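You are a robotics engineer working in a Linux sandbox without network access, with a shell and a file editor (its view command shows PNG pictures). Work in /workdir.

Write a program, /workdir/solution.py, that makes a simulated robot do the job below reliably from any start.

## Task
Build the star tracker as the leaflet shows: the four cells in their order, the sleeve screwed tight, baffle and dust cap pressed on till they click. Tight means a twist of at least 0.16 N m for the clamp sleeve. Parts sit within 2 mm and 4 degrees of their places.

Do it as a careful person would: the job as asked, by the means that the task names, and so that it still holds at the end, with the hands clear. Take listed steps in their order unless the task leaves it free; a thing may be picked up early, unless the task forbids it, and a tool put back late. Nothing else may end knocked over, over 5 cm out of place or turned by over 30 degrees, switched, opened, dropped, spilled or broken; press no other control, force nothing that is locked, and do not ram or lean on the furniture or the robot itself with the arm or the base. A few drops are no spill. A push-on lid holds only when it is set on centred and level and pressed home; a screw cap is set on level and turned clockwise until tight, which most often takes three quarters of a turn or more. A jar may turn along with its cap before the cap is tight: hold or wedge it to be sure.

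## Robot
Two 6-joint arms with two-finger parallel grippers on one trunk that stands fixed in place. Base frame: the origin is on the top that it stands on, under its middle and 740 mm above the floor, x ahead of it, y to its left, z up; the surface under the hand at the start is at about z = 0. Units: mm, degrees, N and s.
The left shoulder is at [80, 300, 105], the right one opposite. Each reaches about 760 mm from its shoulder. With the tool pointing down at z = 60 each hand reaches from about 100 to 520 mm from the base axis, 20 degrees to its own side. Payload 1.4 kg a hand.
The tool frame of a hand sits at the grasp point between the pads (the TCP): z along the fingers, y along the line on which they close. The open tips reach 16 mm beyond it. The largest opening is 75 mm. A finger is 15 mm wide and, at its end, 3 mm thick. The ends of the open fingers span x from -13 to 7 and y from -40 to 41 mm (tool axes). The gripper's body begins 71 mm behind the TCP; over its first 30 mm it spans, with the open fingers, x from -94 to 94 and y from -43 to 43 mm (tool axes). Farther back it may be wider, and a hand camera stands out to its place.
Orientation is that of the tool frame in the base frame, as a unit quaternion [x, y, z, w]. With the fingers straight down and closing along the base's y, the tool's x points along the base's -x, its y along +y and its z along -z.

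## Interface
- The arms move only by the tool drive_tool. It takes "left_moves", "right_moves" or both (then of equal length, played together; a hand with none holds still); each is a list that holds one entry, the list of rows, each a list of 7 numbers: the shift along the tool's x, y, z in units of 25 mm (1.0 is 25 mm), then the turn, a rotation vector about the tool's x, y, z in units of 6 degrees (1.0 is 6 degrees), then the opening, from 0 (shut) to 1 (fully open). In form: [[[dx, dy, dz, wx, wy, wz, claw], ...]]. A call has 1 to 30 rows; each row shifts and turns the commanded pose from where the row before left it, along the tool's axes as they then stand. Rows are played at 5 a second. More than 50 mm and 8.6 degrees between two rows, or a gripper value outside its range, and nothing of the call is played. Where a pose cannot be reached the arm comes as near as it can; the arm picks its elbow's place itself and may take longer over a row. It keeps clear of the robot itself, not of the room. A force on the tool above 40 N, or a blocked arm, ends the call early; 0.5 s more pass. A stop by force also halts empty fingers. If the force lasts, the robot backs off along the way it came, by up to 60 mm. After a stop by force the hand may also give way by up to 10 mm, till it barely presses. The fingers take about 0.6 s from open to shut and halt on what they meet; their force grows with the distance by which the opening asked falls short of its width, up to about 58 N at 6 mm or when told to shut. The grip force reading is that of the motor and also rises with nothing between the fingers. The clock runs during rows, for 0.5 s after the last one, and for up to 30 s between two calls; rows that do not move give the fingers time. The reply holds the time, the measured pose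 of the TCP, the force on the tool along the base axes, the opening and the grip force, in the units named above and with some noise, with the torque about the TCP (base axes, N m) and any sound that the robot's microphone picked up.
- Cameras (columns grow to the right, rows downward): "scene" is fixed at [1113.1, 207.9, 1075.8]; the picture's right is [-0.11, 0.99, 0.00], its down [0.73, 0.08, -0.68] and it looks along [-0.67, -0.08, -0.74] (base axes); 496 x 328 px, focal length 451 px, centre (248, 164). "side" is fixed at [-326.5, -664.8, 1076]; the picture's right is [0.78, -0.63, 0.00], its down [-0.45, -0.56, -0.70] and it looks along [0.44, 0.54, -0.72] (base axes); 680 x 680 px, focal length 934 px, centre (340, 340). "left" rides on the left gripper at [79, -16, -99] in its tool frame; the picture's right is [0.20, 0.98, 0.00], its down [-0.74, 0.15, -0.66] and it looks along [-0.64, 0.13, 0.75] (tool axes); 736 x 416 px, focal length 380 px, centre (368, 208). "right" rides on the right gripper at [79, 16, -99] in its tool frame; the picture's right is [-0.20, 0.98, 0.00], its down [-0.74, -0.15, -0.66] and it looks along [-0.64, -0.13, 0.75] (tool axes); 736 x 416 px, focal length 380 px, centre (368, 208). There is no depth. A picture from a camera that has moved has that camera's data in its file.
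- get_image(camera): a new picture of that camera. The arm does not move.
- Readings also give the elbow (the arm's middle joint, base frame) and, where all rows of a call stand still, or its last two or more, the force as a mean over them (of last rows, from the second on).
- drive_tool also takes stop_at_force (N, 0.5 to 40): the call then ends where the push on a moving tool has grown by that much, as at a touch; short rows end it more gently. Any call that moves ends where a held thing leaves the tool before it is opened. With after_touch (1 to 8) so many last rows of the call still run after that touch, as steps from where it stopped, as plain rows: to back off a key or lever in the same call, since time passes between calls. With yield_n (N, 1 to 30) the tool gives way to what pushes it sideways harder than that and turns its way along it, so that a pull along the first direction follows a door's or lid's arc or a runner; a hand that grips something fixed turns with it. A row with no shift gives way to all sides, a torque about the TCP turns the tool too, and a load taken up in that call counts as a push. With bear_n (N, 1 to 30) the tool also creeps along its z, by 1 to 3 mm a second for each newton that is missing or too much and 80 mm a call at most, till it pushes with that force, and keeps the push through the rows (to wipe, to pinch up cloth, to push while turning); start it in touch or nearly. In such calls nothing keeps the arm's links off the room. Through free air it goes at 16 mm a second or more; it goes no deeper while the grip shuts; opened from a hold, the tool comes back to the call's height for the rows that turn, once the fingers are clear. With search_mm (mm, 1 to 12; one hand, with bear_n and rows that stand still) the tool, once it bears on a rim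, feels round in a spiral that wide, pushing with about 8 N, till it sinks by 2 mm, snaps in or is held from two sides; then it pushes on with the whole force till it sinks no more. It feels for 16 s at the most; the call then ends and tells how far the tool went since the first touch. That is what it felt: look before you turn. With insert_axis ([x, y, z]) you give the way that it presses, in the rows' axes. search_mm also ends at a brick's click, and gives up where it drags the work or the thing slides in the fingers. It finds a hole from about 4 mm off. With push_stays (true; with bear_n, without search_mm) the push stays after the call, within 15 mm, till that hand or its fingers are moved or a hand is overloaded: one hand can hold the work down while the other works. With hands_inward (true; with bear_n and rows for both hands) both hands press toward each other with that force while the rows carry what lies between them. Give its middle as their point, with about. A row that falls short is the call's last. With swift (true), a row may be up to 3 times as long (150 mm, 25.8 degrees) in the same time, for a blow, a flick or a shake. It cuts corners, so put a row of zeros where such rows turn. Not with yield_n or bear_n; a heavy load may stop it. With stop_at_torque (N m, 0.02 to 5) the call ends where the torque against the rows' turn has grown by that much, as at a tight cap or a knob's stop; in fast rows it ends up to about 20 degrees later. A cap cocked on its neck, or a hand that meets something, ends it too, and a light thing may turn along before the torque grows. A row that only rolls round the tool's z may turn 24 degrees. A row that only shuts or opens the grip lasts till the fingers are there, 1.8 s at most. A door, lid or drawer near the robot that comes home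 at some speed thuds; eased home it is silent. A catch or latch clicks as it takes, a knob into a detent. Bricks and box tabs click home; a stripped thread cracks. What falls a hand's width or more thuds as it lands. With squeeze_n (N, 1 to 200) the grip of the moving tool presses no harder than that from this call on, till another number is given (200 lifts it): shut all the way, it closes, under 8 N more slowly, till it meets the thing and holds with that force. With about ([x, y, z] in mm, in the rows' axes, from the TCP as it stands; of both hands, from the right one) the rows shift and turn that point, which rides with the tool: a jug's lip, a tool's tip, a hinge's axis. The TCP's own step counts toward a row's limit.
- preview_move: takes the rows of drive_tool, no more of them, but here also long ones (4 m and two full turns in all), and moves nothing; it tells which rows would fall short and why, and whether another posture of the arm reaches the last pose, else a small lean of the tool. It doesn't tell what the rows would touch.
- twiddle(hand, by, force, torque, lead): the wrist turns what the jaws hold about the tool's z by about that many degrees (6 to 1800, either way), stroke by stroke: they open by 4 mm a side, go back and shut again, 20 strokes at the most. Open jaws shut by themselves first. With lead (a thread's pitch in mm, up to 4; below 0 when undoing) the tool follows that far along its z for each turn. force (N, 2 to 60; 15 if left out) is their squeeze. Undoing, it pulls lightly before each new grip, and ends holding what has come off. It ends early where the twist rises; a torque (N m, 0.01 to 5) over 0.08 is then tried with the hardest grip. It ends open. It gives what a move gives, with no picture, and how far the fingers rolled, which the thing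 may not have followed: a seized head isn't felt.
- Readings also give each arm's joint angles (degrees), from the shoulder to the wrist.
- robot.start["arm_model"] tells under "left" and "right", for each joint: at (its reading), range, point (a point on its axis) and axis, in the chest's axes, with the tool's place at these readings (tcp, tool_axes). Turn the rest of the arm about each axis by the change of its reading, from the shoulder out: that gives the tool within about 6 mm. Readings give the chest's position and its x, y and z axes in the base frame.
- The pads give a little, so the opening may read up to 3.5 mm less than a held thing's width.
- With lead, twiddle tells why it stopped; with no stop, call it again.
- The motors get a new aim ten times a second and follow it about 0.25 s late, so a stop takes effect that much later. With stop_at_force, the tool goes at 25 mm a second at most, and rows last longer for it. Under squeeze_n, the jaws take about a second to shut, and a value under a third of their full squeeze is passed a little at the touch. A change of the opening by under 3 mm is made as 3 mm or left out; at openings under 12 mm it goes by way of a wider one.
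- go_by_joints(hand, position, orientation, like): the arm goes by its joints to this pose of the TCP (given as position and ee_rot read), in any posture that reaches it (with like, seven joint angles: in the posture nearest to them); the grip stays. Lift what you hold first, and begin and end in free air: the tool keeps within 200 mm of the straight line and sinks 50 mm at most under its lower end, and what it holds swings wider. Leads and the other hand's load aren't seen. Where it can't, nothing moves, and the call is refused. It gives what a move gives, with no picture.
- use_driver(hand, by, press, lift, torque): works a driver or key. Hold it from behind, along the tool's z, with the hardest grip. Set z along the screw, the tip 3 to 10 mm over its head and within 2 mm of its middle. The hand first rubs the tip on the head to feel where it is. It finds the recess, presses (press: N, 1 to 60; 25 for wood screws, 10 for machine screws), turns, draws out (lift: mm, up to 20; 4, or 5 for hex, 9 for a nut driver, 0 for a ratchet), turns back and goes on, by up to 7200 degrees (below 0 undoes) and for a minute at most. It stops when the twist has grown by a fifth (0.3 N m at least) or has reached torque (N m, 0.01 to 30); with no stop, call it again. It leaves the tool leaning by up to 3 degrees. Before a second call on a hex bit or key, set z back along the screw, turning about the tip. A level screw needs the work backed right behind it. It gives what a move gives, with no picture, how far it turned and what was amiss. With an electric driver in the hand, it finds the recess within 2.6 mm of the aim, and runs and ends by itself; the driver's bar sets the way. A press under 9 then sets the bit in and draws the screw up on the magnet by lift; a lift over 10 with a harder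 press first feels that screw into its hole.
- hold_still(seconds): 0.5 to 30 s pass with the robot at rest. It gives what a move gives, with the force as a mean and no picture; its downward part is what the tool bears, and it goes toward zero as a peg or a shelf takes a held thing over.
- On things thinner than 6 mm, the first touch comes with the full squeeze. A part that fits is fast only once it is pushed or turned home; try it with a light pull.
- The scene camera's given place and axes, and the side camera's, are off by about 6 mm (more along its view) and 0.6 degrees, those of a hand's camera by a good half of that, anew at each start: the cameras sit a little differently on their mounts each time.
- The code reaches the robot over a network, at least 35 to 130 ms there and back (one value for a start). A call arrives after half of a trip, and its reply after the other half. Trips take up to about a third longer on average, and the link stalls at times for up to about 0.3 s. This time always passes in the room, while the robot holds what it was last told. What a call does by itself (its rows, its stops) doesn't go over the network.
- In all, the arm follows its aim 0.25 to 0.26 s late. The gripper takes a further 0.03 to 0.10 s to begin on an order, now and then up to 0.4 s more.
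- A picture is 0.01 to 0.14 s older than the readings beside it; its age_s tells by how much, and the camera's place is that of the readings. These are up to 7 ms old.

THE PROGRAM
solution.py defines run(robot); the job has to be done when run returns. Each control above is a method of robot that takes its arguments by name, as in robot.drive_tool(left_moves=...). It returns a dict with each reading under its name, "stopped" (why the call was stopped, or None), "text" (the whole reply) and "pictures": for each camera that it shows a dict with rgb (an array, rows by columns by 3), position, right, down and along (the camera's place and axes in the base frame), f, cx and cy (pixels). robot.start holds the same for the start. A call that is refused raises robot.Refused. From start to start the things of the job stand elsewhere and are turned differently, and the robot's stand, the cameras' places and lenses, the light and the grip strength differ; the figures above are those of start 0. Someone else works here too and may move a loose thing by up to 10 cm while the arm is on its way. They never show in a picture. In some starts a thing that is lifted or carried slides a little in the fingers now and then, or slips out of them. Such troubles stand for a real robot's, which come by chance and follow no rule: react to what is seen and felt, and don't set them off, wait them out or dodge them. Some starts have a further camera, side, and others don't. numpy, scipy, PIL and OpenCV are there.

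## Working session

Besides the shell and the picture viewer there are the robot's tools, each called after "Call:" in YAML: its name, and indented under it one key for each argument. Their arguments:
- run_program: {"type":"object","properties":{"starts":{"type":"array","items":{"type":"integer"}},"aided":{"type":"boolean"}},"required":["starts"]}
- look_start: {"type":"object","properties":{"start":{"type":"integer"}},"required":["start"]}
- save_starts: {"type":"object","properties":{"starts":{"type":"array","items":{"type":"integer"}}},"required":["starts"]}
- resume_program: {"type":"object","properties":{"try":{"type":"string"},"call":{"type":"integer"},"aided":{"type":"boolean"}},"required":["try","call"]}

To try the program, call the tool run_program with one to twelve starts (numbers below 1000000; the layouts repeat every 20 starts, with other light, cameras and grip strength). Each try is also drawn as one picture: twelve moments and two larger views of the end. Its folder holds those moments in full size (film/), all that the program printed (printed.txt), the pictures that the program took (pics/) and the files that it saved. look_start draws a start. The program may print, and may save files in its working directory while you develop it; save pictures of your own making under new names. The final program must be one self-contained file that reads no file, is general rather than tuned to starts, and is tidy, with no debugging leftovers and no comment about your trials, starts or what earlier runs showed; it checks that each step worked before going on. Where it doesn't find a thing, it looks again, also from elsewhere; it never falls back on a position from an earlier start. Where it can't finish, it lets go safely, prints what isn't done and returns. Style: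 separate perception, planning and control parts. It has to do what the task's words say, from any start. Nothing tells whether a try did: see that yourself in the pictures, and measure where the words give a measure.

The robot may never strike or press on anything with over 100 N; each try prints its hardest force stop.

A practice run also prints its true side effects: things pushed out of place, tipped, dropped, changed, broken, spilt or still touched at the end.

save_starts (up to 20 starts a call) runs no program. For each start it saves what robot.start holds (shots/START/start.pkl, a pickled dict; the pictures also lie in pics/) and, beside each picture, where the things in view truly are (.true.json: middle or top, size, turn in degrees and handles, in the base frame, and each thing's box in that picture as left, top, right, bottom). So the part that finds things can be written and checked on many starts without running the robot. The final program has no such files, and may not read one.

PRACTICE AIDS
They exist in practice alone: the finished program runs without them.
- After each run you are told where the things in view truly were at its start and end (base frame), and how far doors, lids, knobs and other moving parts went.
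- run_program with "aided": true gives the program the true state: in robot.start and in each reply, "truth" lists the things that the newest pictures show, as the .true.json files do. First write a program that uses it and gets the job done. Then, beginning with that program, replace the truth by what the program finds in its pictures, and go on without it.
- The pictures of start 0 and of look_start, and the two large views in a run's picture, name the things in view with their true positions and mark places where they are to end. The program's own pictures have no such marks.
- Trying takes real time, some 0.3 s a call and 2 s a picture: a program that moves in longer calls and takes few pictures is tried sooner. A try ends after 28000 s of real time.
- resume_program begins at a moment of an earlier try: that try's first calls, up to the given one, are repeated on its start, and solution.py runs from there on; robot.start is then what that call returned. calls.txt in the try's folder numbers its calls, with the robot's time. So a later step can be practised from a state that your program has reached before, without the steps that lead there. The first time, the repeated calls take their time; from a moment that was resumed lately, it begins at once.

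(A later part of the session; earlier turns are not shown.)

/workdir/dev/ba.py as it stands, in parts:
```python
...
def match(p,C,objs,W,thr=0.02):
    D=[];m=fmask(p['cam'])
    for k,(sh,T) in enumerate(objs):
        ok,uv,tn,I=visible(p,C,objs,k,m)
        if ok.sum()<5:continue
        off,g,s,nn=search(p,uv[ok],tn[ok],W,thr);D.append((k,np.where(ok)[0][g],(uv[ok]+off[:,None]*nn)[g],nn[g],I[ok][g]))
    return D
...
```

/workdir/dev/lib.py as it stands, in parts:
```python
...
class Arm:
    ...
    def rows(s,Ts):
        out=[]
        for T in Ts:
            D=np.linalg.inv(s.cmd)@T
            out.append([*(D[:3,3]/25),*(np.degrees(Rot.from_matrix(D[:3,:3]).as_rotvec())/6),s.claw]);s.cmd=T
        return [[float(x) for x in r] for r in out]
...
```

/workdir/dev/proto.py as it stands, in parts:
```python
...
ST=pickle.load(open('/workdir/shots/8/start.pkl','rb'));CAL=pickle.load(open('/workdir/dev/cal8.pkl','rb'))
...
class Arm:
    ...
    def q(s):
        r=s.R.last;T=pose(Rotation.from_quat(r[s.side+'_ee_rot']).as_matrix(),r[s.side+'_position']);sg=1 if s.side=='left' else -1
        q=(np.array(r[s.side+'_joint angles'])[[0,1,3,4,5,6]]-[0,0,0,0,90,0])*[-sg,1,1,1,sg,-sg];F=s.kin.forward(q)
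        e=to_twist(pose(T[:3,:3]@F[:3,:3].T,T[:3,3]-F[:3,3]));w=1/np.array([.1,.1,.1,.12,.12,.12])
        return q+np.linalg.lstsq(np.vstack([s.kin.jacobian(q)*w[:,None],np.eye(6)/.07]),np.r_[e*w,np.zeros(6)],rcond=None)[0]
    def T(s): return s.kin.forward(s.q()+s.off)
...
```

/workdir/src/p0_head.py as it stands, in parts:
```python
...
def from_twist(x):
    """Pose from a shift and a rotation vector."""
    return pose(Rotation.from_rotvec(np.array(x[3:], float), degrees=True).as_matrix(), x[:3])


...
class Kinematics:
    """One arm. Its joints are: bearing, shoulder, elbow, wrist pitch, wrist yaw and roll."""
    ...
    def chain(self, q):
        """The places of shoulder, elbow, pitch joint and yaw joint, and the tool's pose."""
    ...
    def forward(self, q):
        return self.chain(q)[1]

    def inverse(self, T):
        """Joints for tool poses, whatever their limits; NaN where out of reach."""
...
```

```bash
cd /workdir; cat > dev/t9.py <<'E'
import sys;sys.path.insert(0,'dev')
from proto import *
log=pickle.load(open('runs/008_start8/log.pkl','rb'))
import re
for i,(n,k,r) in enumerate(log):
    if n!='drive_tool':continue
    side='left' if 'left_moves' in k else 'right';rows=np.array(k[side+'_moves'][0])
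    extra=[l for l in r['text'].split('\n') if not re.match(r'(t:|left_|right_|chest|(left|right) joints allow)',l)]
    if extra or i<8: print(i,r['tag'],side,len(rows),r[side+'_position'],r[side+'_ft_force'],extra)
    if r['stopped'] and i<20: print(rows[:5]*[25,25,25,6,6,6,1])
E
python3 dev/t9.py | cut -c1-420
```

```text
1 None left 7 [252.8, 295.3, 150.2] [2.1, -2.1, 2.3] []
2 None right 7 [245.9, -299.0, 149.2] [1.4, 1.4, 2.4] []
3 None right 11 [155.8, -90.5, 97.6] [-0.6, -1.6, 0.9] []
4 None right 5 [162.0, -88.7, 35.7] [-0.1, 1.2, 2.0] []
6 filter above right 5 [165.1, -85.8, 21.5] [-0.1, -0.1, 5.8] ['stops so far: 1, the hardest at 40 N', 'stopped in row 3 (right hand): the force on the tool passed its limit at 40 N (the readings are from after the stop); the commanded pose is now the measured one']
[[ -1.9 -11.7  27.6   4.4   1.9  -0.8   1. ]
 [  2.5   1.8   3.5  -2.1  -1.    0.4   1. ]
 [  2.6   1.7   3.5  -2.1  -1.    0.4   1. ]
 [  0.    0.    0.   -0.   -0.   -0.    1. ]
 [  0.    0.    0.   -0.   -0.   -0.    1. ]]
7 filter above right 4 [155.0, -94.1, 22.3] [1.3, 4.1, 1.1] ['stops so far: 1, the hardest at 40 N']
8 filter above right 3 [154.3, -92.6, 24.8] [1.5, 4.2, 0.8] ['stops so far: 1, the hardest at 40 N']
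9 filter above right 1 [154.4, -92.7, 24.8] [1.2, 4.7, 1.5] ['stops so far: 1, the hardest at 40 N']
10 filter above right 2 [154.4, -92.7, 24.8] [0.7, 3.8, 1.5] ['stops so far: 1, the hardest at 40 N']
11 filter above right 6 [150.8, -103.5, 100.5] [-0.4, -0.1, -3.6] ['stops so far: 1, the hardest at 40 N']
13 filter held right 7 [286.9, 0.4, 130.2] [-3.3, -4.6, -4.1] ['stops so far: 1, the hardest at 40 N']
14 filter held right 7 [287.5, -4.8, 96.8] [-0.2, -1.1, 1.1] ['stops so far: 1, the hardest at 40 N']
15 filter held right 3 [280.0, 11.1, 88.9] [1.1, -0.7, 1.8] ['stops so far: 1, the hardest at 40 N']
16 filter held right 3 [282.0, 10.9, 87.9] [0.9, -0.6, 2.2] ['stops so far: 1, the hardest at 40 N']
17 filter held right 3 [282.5, 10.2, 87.6] [1.2, -0.7, 1.4] ['stops so far: 1, the hardest at 40 N']
18 filter held right 3 [282.1, 9.7, 86.9] [-0.4, 0.0, 2.6] ['stops so far: 1, the hardest at 40 N']
19 filter held right 3 [282.2, 9.6, 86.4] [-0.6, -0.6, 4.2] ['stops so far: 1, the hardest at 40 N']
21 filter hover right 3 [282.4, 9.8, 86.1] [-0.7, -1.4, 5.0] ['stops so far: 1, the hardest at 40 N']
22 filter hover right 3 [282.4, 9.8, 85.9] [-2.0, -1.8, 7.2] ['stops so far: 1, the hardest at 40 N']
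23 filter hover right 3 [282.4, 9.9, 85.6] [-2.2, -2.6, 8.0] ['stops so far: 1, the hardest at 40 N']
25 filter down right 1 [282.6, 9.0, 71.3] [0.2, 0.7, 1.9] ['stops so far: 1, the hardest at 40 N']
26 filter down right 2 [282.5, 9.0, 71.2] [0.1, 0.3, 2.7] ['stops so far: 1, the hardest at 40 N']
27 filter down right 6 [275.5, 4.6, 105.1] [0.8, 1.3, -2.3] ['stops so far: 1, the hardest at 40 N']
29 filter left right 13 [246.7, -318.0, 143.4] [2.1, 0.9, 1.0] ['stops so far: 1, the hardest at 40 N']
30 filter left left 7 [293.0, 158.9, 107.0] [-2.8, 2.6, -1.4] ['stops so far: 1, the hardest at 40 N']
31 filter left left 4 [304.7, 157.2, 61.7] [-0.4, -0.7, 1.9] ['stops so far: 1, the hardest at 40 N']
33 thick above left 6 [311.2, 167.3, 23.0] [-0.2, -1.8, 3.2] ['stops so far: 1, the hardest at 40 N']
34 thick above left 3 [302.8, 165.2, 18.0] [-1.0, -0.7, 1.7] ['stops so far: 1, the hardest at 40 N']
35 thick above left 3 [298.5, 163.0, 18.9] [3.1, -2.4, 0.1] ['stops so far: 1, the hardest at 40 N']
36 thick above left 3 [306.1, 159.0, 33.0] [3.6, -2.7, 0.9] ['stops so far: 1, the hardest at 40 N']
37 thick above left 3 [303.3, 160.8, 21.6] [-1.0, -0.6, 2.2] ['stops so far: 1, the hardest at 40 N']
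38 thick above left 3 [302.9, 160.1, 22.4] [3.0, -1.4, -1.0] ['stops so far: 1, the hardest at 40 N']
39 thick above left 3 [308.9, 168.5, 29.7] [3.1, -1.4, 0.5] ['stops so far: 1, the hardest at 40 N']
40 thick above left 3 [306.6, 165.1, 29.9] [2.3, -0.9, -0.1] ['stops so far: 1, the hardest at 40 N']
41 thick above left 3 [303.9, 160.6, 29.9] [3.6, -1.6, -0.3] ['stops so far: 1, the hardest at 40 N']
42 thick above left 1 [303.8, 160.8, 29.8] [3.1, -2.6, 0.2] ['stops so far: 1, the hardest at 40 N']
43 thick above left 2 [303.8, 160.8, 29.8] [3.3, -2.2, 0.9] ['stops so far: 1, the hardest at 40 N']
44 thick above left 7 [302.5, 156.7, 121.4] [0.5, 1.6, -3.9] ['stops so far: 1, the hardest at 40 N']
46 thick held left 6 [279.8, 17.6, 118.3] [-3.0, 4.2, -3.8] ['stops so far: 1, the hardest at 40 N']
47 thick held left 4 [274.9, 24.3, 104.9] [1.7, -3.1, 10.0] ['stops so far: 1, the hardest at 40 N']
48 thick held left 3 [278.1, 16.0, 102.6] [0.7, -0.9, 1.5] ['stops so far: 1, the hardest at 40 N']
49 thick held left 3 [278.7, 15.2, 102.2] [1.5, -2.6, 1.0] ['stops so far: 1, the hardest at 40 N']
50 thick held left 3 [278.5, 15.8, 100.9] [2.7, -5.2, 1.1] ['stops so far: 1, the hardest at 40 N']
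51 thick held left 3 [277.4, 16.1, 107.0] [3.0, -5.3, -0.1] ['stops so far: 1, the hardest at 40 N']
52 thick held left 3 [277.3, 16.1, 107.4] [2.6, -4.0, 0.2] ['stops so far: 1, the hardest at 40 N']
53 thick held left 3 [277.7, 16.5, 107.3] [3.0, -4.4, 0.5] ['stops so far: 1, the hardest at 40 N']
54 thick held left 3 [277.4, 16.4, 107.4] [1.3, -2.9, -0.4] ['stops so far: 1, the hardest at 40 N']
55 thick held left 3 [276.8, 15.6, 107.7] [2.7, -3.6, 0.9] ['stops so far: 1, the hardest at 40 N']
57 thick hover left 3 [279.0, 16.0, 99.1] [-3.9, 3.8, 2.4] ['stops so far: 1, the hardest at 40 N']
58 thick hover left 3 [279.1, 15.9, 98.9] [-3.4, 4.2, 3.6] ['stops so far: 1, the hardest at 40 N']
59 thick hover left 3 [279.3, 15.6, 98.8] [-4.6, 5.2, 6.3] ['stops so far: 1, the hardest at 40 N']
61 thick down left 1 [279.0, 15.6, 100.1] [0.4, -0.3, 0.9] ['stops so far: 1, the hardest at 40 N']
62 thick down left 2 [279.0, 15.6, 100.1] [-0.3, -0.5, -1.0] ['stops so far: 1, the hardest at 40 N']
63 thick down left 5 [279.1, 13.9, 126.3] [-0.1, 1.7, -1.5] ['stops so far: 1, the hardest at 40 N']
65 thick left left 11 [252.0, 286.1, 156.8] [2.9, -1.3, 2.0] ['stops so far: 1, the hardest at 40 N']
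66 thick left left 10 [60.2, 91.2, 93.2] [1.0, -0.2, 0.7] ['stops so far: 1, the hardest at 40 N']
67 thick left left 5 [65.6, 100.0, 23.1] [-0.2, -0.5, 1.5] ['stops so far: 1, the hardest at 40 N']
69 aperture above left 4 [65.4, 102.1, 17.0] [4.3, 4.5, 36.0] ['stops so far: 1, the hardest at 40 N']
70 aperture above left 3 [63.4, 103.4, 16.7] [1.1, 1.6, 35.5] ['stops so far: 1, the hardest at 40 N']
71 aperture above left 3 [62.5, 103.8, 17.2] [0.5, -0.5, 30.1] ['stops so far: 1, the hardest at 40 N']
72 aperture above left 3 [62.3, 100.7, 20.5] [5.5, 2.3, 19.5] ['stops so far: 1, the hardest at 40 N']
73 aperture above left 3 [60.3, 102.3, 18.6] [6.7, 9.4, 33.7] ['stops so far: 1, the hardest at 40 N']
74 aperture above left 4 [60.3, 103.3, 18.0] [5.6, 8.4, 31.8] ["left hand out of reach, approached as far as the arm can: row 1 (row 1: the arm would meet the robot's body; short by 4.0 mm and 5.0 degrees)", 'stops so far: 1, the hardest at 40 N']
75 aperture above left 3 [60.2, 103.7, 17.5] [7.2, 4.7, 29.8] ['stops so far: 1, the hardest at 40 N']
76 aperture above left 3 [60.2, 102.4, 18.3] [7.5, 4.7, 29.6] ['stops so far: 1, the hardest at 40 N']
77 aperture above left 3 [59.7, 102.6, 18.1] [7.8, 2.9, 23.6] ['stops so far: 1, the hardest at 40 N']
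78 aperture above left 1 [57.5, 103.2, 18.5] [6.8, 0.7, 23.1] ['stops so far: 1, the hardest at 40 N']
79 aperture above left 2 [57.5, 103.2, 18.5] [7.6, 1.3, 24.8] ['stops so far: 1, the hardest at 40 N']
80 aperture above left 8 [28.8, 115.1, 87.3] [0.7, 0.6, -2.6] ['stops so far: 1, the hardest at 40 N']
82 aperture held left 11 [298.4, 57.5, 141.1] [-2.9, 2.4, -2.1] ['stops so far: 1, the hardest at 40 N']
83 aperture held left 8 [286.5, 65.6, 99.7] [0.4, 2.2, 5.7] ['stops so far: 1, the hardest at 40 N']
84 aperture held left 5 [266.3, 11.4, 125.1] [0.4, 0.4, -1.6] ['stops so far: 1, the hardest at 40 N']
85 aperture held left 3 [282.8, 20.6, 124.6] [-2.1, 1.2, 0.1] ['stops so far: 1, the hardest at 40 N']
86 aperture held left 3 [269.3, 26.2, 118.5] [-1.3, 0.7, 0.0] ['stops so far: 1, the hardest at 40 N']
87 aperture held left 5 [289.1, 42.3, 122.0] [1.1, -2.1, -2.1] ['stops so far: 1, the hardest at 40 N']
88 aperture held left 3 [291.3, 35.4, 123.1] [1.4, -0.5, -2.2] ['stops so far: 1, the hardest at 40 N']
89 aperture held left 4 [284.1, 19.2, 122.4] [-2.9, 3.9, -1.3] ['stops so far: 1, the hardest at 40 N']
90 aperture held left 3 [275.0, 18.6, 118.1] [-0.8, 1.5, -0.3] ['stops so far: 1, the hardest at 40 N']
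91 aperture held left 4 [289.2, 38.2, 115.6] [-2.0, 4.4, -2.4] ['stops so far: 1, the hardest at 40 N']
93 aperture hover left 3 [289.6, 38.6, 111.3] [-2.0, 3.1, -1.6] ['stops so far: 1, the hardest at 40 N']
94 aperture hover left 3 [289.7, 38.7, 108.1] [-2.3, 3.9, -2.0] ['stops so far: 1, the hardest at 40 N']
95 aperture hover left 3 [290.1, 38.8, 104.5] [-2.2, 3.4, -1.6] ['stops so far: 1, the hardest at 40 N']
97 aperture down left 1 [290.6, 39.3, 104.6] [-2.6, 3.1, -2.0] ['stops so far: 1, the hardest at 40 N']
98 aperture down left 2 [290.6, 39.2, 104.6] [-3.0, 3.5, -2.0] ['stops so far: 1, the hardest at 40 N']
99 aperture down left 8 [287.8, 44.8, 137.5] [-0.7, -0.4, -2.2] ['stops so far: 1, the hardest at 40 N']
101 aperture left left 11 [220.8, 321.4, 183.8] [2.3, -2.1, 1.2] ['stops so far: 1, the hardest at 40 N']
102 aperture left left 8 [215.8, 163.9, 118.7] [0.6, 0.9, 1.4] ['stops so far: 1, the hardest at 40 N']
103 aperture left left 5 [225.6, 175.9, 48.7] [-2.1, -0.4, 2.4] ['stops so far: 1, the hardest at 40 N']
105 thin above left 7 [223.2, 185.2, 21.5] [-3.1, 1.6, 13.2] ['stops so far: 1, the hardest at 40 N']
106 thin above left 4 [240.3, 158.6, 27.8] [2.1, -2.5, 0.0] ['stops so far: 1, the hardest at 40 N']
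107 thin above left 4 [228.0, 153.0, 19.4] [-0.1, 4.2, 1.7] ['stops so far: 1, the hardest at 40 N']
108 thin above left 3 [213.7, 150.2, 20.1] [-1.1, 2.8, -2.2] ['stops so far: 1, the hardest at 40 N']
109 thin above left 4 [229.2, 167.4, 25.3] [-2.3, 3.7, -1.4] ['stops so far: 1, the hardest at 40 N']
110 thin above left 3 [234.9, 167.1, 29.7] [-0.1, -2.1, -2.0] ['stops so far: 1, the hardest at 40 N']
111 thin above left 3 [223.5, 156.1, 19.8] [1.3, -3.0, 1.0] ['stops so far: 1, the hardest at 40 N']
112 thin above left 3 [216.8, 154.8, 19.8] [2.1, -1.8, -1.2] ['stops so far: 1, the hardest at 40 N']
113 thin above left 4 [226.5, 168.5, 21.2] [-3.3, 0.6, 1.5] ['stops so far: 1, the hardest at 40 N']
114 thin above left 1 [231.0, 174.3, 21.5] [-2.7, 1.0, -0.6] ['stops so far: 1, the hardest at 40 N']
115 thin above left 2 [231.1, 174.3, 21.6] [-2.4, -0.1, -1.7] ['stops so far: 1, the hardest at 40 N']
116 thin above left 9 [204.1, 174.4, 133.1] [1.4, 1.0, -1.5] ['stops so far: 1, the hardest at 40 N']
118 thin held left 10 [271.2, 112.0, 218.6] [-3.7, 2.1, -3.9] ['left hand out of reach, approached as far as the arm can: row 4 (row 4: joint 4 at its end (1 is at the shoulder); short by 14.0 mm and 0.0 degrees)', 'stops so far: 1, the hardest at 40 N']
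119 thin held left 11 [284.2, 145.2, 226.4] [1.8, -2.8, 2.4] ['left hand out of reach, approached as far as the arm can: row 2 (row 2: joint 4 at its end (1 is at the shoulder); short by 37.0 mm and 6.0 degrees)', 'stops so far: 1, the hardest at 40 N']
120 thin held left 9 [110.0, 130.8, 154.8] [1.8, -3.6, 2.0] ['stops so far: 1, the hardest at 40 N']
121 thin held left 10 [124.5, 136.8, 95.5] [-0.8, -3.8, 1.5] ['stops so far: 1, the hardest at 40 N']
123 thin above left 16 [127.2, 140.9, 59.0] [-0.2, -2.9, 2.0] ['stops so far: 1, the hardest at 40 N']
124 thin above left 7 [135.3, 147.2, 51.1] [0.2, -3.6, 1.1] ["left hand out of reach, approached as far as the arm can: row 2 (row 2: the arm would meet the robot's body; short by 9.0 mm and 6.0 degrees)", 'stops so far: 1, the hardest at 40 N']
125 thin above left 6 [135.1, 146.5, 50.7] [-0.8, -2.8, 0.8] ["left hand out of reach, approached as far as the arm can: row 1 (row 1: the arm would meet the robot's body; short by 10.0 mm and 6.0 degrees)", 'stops so far: 1, the hardest at 40 N']
126 thin above left 6 [135.1, 146.6, 50.6] [-0.3, -2.9, 0.3] ["left hand out of reach, approached as far as the arm can: row 1 (row 1: the arm would meet the robot's body; short by 11.0 mm and 6.0 degrees)", 'stops so far: 1, the hardest at 40 N']
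127 thin above left 5 [135.6, 145.7, 50.7] [-1.0, -2.9, 1.3] ["left hand out of reach, approached as far as the arm can: row 1 (row 1: the arm would meet the robot's body; short by 14.0 mm and 7.0 degrees)", 'stops so far: 1, the hardest at 40 N']
128 thin above left 5 [174.2, 118.6, 23.6] [0.8, -0.7, 1.9] ['stops so far: 1, the hardest at 40 N']
129 thin above left 8 [185.1, 116.0, 27.9] [-1.8, 1.5, 6.3] ['stops so far: 2, the hardest at 50 N', 'stopped in row 5 (left hand): the force on the tool passed its limit at 50 N (the readings are from after the stop); the commanded pose is now the measured one']
130 thin above left 4 [182.9, 125.0, 26.1] [2.0, -3.0, 0.7] ["left hand out of reach, approached as far as the arm can: row 1 (row 1: the arm would meet the robot's body; short by 12.0 mm and 2.0 degrees)", 'stops so far: 2, the hardest at 50 N']
131 thin above left 4 [183.0, 125.5, 25.7] [2.4, -4.1, 1.0] ["left hand out of reach, approached as far as the arm can: row 1 (row 1: the arm would meet the robot's body; short by 30.0 mm and 5.0 degrees)", 'stops so far: 2, the hardest at 50 N']
132 thin above left 1 [181.4, 134.6, 21.8] [1.4, -1.2, 0.0] ['stops so far: 2, the hardest at 50 N']
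133 thin above left 2 [181.3, 134.7, 21.7] [1.7, -2.4, 0.3] ['stops so far: 2, the hardest at 50 N']
134 thin above left 10 [260.8, 110.6, 162.8] [-2.6, 0.7, -2.0] ['stops so far: 2, the hardest at 50 N']
136 thin held left 4 [249.2, 102.4, 164.3] [-3.8, 1.5, -2.4] ['stops so far: 2, the hardest at 50 N']
137 thin held left 9 [289.5, 268.6, 133.6] [-0.5, -0.1, 1.1] ['stops so far: 2, the hardest at 50 N']
```

```bash
cd /workdir; cat > dev/t10.py <<'E'
import sys;sys.path.insert(0,'dev')
from proto import *
np.set_printoptions(precision=2)
class F: pass
for run,side,rng in[('007_start8','right',range(0,9)),('008_start8','right',range(0,5)),('008_start8','left',range(0,42))]:
    log=pickle.load(open(f'runs/{run}/log.pkl','rb'));R=F();R.last=log[0][2];A=Arm(R,side);T=A.kin.forward(A.cmd);print(run,side,A.cmd,T[:3,3],R.last[side+'_position'],R.last[side+'_ee_rot']);q0=A.q()
    for i in rng:
        n,k,r=log[i]
        if side+'_moves' not in k:continue
        for w in np.array(k[side+'_moves'][0]):T=T@from_twist(w[:6]*[25,25,25,6,6,6])
        R.last=r;q=A.q();print(i,len(k[side+'_moves'][0]),'moved',(q-q0).round(1),'lag',A.kin.inverse(T)-q);q0=q
E
python3 dev/t10.py
```

```text
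007_start8 right [ 0.58 22.43 78.34 86.14  1.12  0.8 ] [ 403.68 -293.24  123.65] [400.2, -293.2, 122.5] [0.003, 1.0, 0.01, -0.003]
2 7 moved [ -1.9 -39.4  31.5  -0.1   0.9  -0.6] lag [-0.48  2.75 -6.22  5.88  0.77 -0.54]
3 11 moved [65.3  8.3 -3.1 -4.4  0.9 -1.4] lag [-5.69 -0.12 -6.43  3.07  6.5  -4.96]
4 6 moved [  0.3   1.8  19.4 -22.1  -1.2   1.5] lag [-3.49 -4.39 -1.42  3.57  5.17 -2.42]
5 3 moved [-0.8  0.   0.3 -0.2  0.4 -0. ] lag [-4.02 -5.7  -1.59  3.9   7.11 -2.42]
6 3 moved [ 0.3 -0.   0.5  0.1 -0.3  0.2] lag [-3.44 -5.98 -1.97  6.61  5.24 -2.99]
7 3 moved [ 0.1 -0.  -0.3  0.2  0.3  0. ] lag [-3.51 -5.67 -3.96  6.41  7.   -2.99]
8 3 moved [ 0.7 -0.  -0.3 -0.2  0.1 -0.2] lag [-4.04 -5.72 -3.76  3.67  7.13 -4.08]
008_start8 right [ 0.58 22.43 78.34 86.14  1.12  0.8 ] [ 403.68 -293.24  123.65] [400.2, -293.2, 122.5] [0.003, 1.0, 0.01, -0.003]
2 7 moved [ -2.5 -47.8  40.9  -8.2   1.4  -0.8] lag [-0.14  2.33 -5.2   3.23  0.59 -0.47]
3 11 moved [ 70.5  14.4   1.8 -11.1  -7.1   4.2] lag [-4.23 -2.99 -3.27  3.22  5.39 -2.94]
4 5 moved [ -1.2   4.1  11.3 -15.8  -0.1  -1.3] lag [-3.61 -5.96 -0.84  3.99  7.23 -2.92]
008_start8 left [-0.77 21.72 80.89 83.68 -1.22 -1.1 ] [403.44 291.82 116.57] [400.0, 291.7, 115.5] [-0.004, 1.0, -0.01, 0.003]
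1 7 moved [  0.7 -48.   38.9  -8.1  -0.3   1.5] lag [ 0.45  2.38 -4.98  3.01 -1.01  1.07]
30 7 moved [-31.4  21.8  -6.6 -10.3   2.1  -0.4] lag [ 2.04 -0.25 -2.83  0.32 -3.08  1.74]
31 4 moved [  0.8   2.1   8.8 -13.3   0.3  -0. ] lag [ 2.11 -1.82  0.55  0.09 -3.24  1.75]
33 6 moved [ 2.2  3.4  6.1 -9.4  0.4  0. ] lag [ 1.37 -2.44  1.17  0.81 -3.63  1.74]
34 3 moved [ 0.1 -0.1  1.2 -0.2 -2.2  1.2] lag [ 1.3  -2.62  1.22  1.05 -4.86  2.48]
35 3 moved [-0.2 -0.8  0.7 -0.  -1.1  0.4] lag [ 1.48 -4.41  0.56  1.66 -5.12  2.7 ]
36 3 moved [ 0.2 -2.9 -0.  -1.  -0.3 -0.6] lag [ 1.27 -3.82  0.6   1.   -4.84 -0.11]
37 3 moved [ 0.1  2.4  0.1 -0.1 -0.2  1. ] lag [ 1.16 -2.42  0.51  2.03 -4.69  2.07]
38 3 moved [-0.2 -0.1 -0.   0.1  0.   0. ] lag [ 1.34 -4.37  0.55  2.6  -4.7   2.05]
39 3 moved [ 0.2 -1.8  0.1  0.1  3.3 -0.4] lag [ 1.18 -4.25  0.43  3.1  -2.53  0.18]
40 3 moved [-0.3 -0.2  0.1  0.  -1.   0.2] lag [ 1.43 -4.08  0.32  3.44 -4.99  2.59]
41 3 moved [-0.  -0.   0.1 -0.  -1.7  0.2] lag [ 1.47 -4.06  0.26  3.73 -5.19  2.43]
```

```bash
cd /workdir; python3 - <<'E'
import sys;sys.path.insert(0,'dev')
from proto import *
np.set_printoptions(precision=2)
m=ST['arm_model']['left'];k=Kinematics(m,np.array([0,0,105.]));print(vars(k));print(m['at']);print(np.array(m['point']));print(m['tcp'])
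q=np.array(m['at'])[[0,1,3,4,5,6]];q=(q-[0,0,0,0,90,0])*[-1,1,1,1,1,-1];print(k.chain(q))
E
```

```text
{'foot': array([ 60., 300.,   0.]), 'shoulder': array([ 20.,   0., 105.]), 'upper': np.float64(264.0722817714877), 'fore': np.float64(252.16887198859416), 'fore_bend': np.float64(-13.758355014976246), 'wrist': np.float64(74.02536526009852), 'hand': np.float64(166.27987090351553)}
[0.65, 24.81, 0.0, 76.38, 78.48, 88.79, 1.13]
[[ 60.  300.  -40.9]
 [ 80.  299.7   0. ]
 [ 80.  299.7   0. ]
 [190.8 298.5 239.7]
 [442.7 295.7 251. ]
 [482.7 295.2 177.2]
 [443.4 294.9 141.7]]
[400.1, 291.8, 10.5]
([array([ 80.  , 299.77, 105.  ]), array([190.8 , 298.52, 344.7 ]), array([442.7 , 295.66, 356.  ]), array([443.13, 295.65, 281.98])], array([[ -1.  ,  -0.01,   0.01, 444.04],
       [ -0.01,   1.  ,  -0.02, 292.13],
       [ -0.01,  -0.02,  -1.  , 115.74],
       [  0.  ,   0.  ,   0.  ,   1.  ]]))
```

```bash
cd /workdir; ls; ls dev src runs
```

```text
dev
pics
runs
shots
solution.py
src
start0
dev:
__pycache__
ba.py
ba8.pkl
cal8.pkl
fit.py
geo.py
kin.py
leaf.py
lib.py
mont.py
ov.py
proto.py
t1.py
t10.py
t2.py
t3.py
t4.py
t5.py
t6.py
t7.py
t8.py
t9.py
v

runs:
002_start8
003_start8
004_start8
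005_start8
006_start8
007_start8
008_start8

src:
__pycache__
p0_head.py
```

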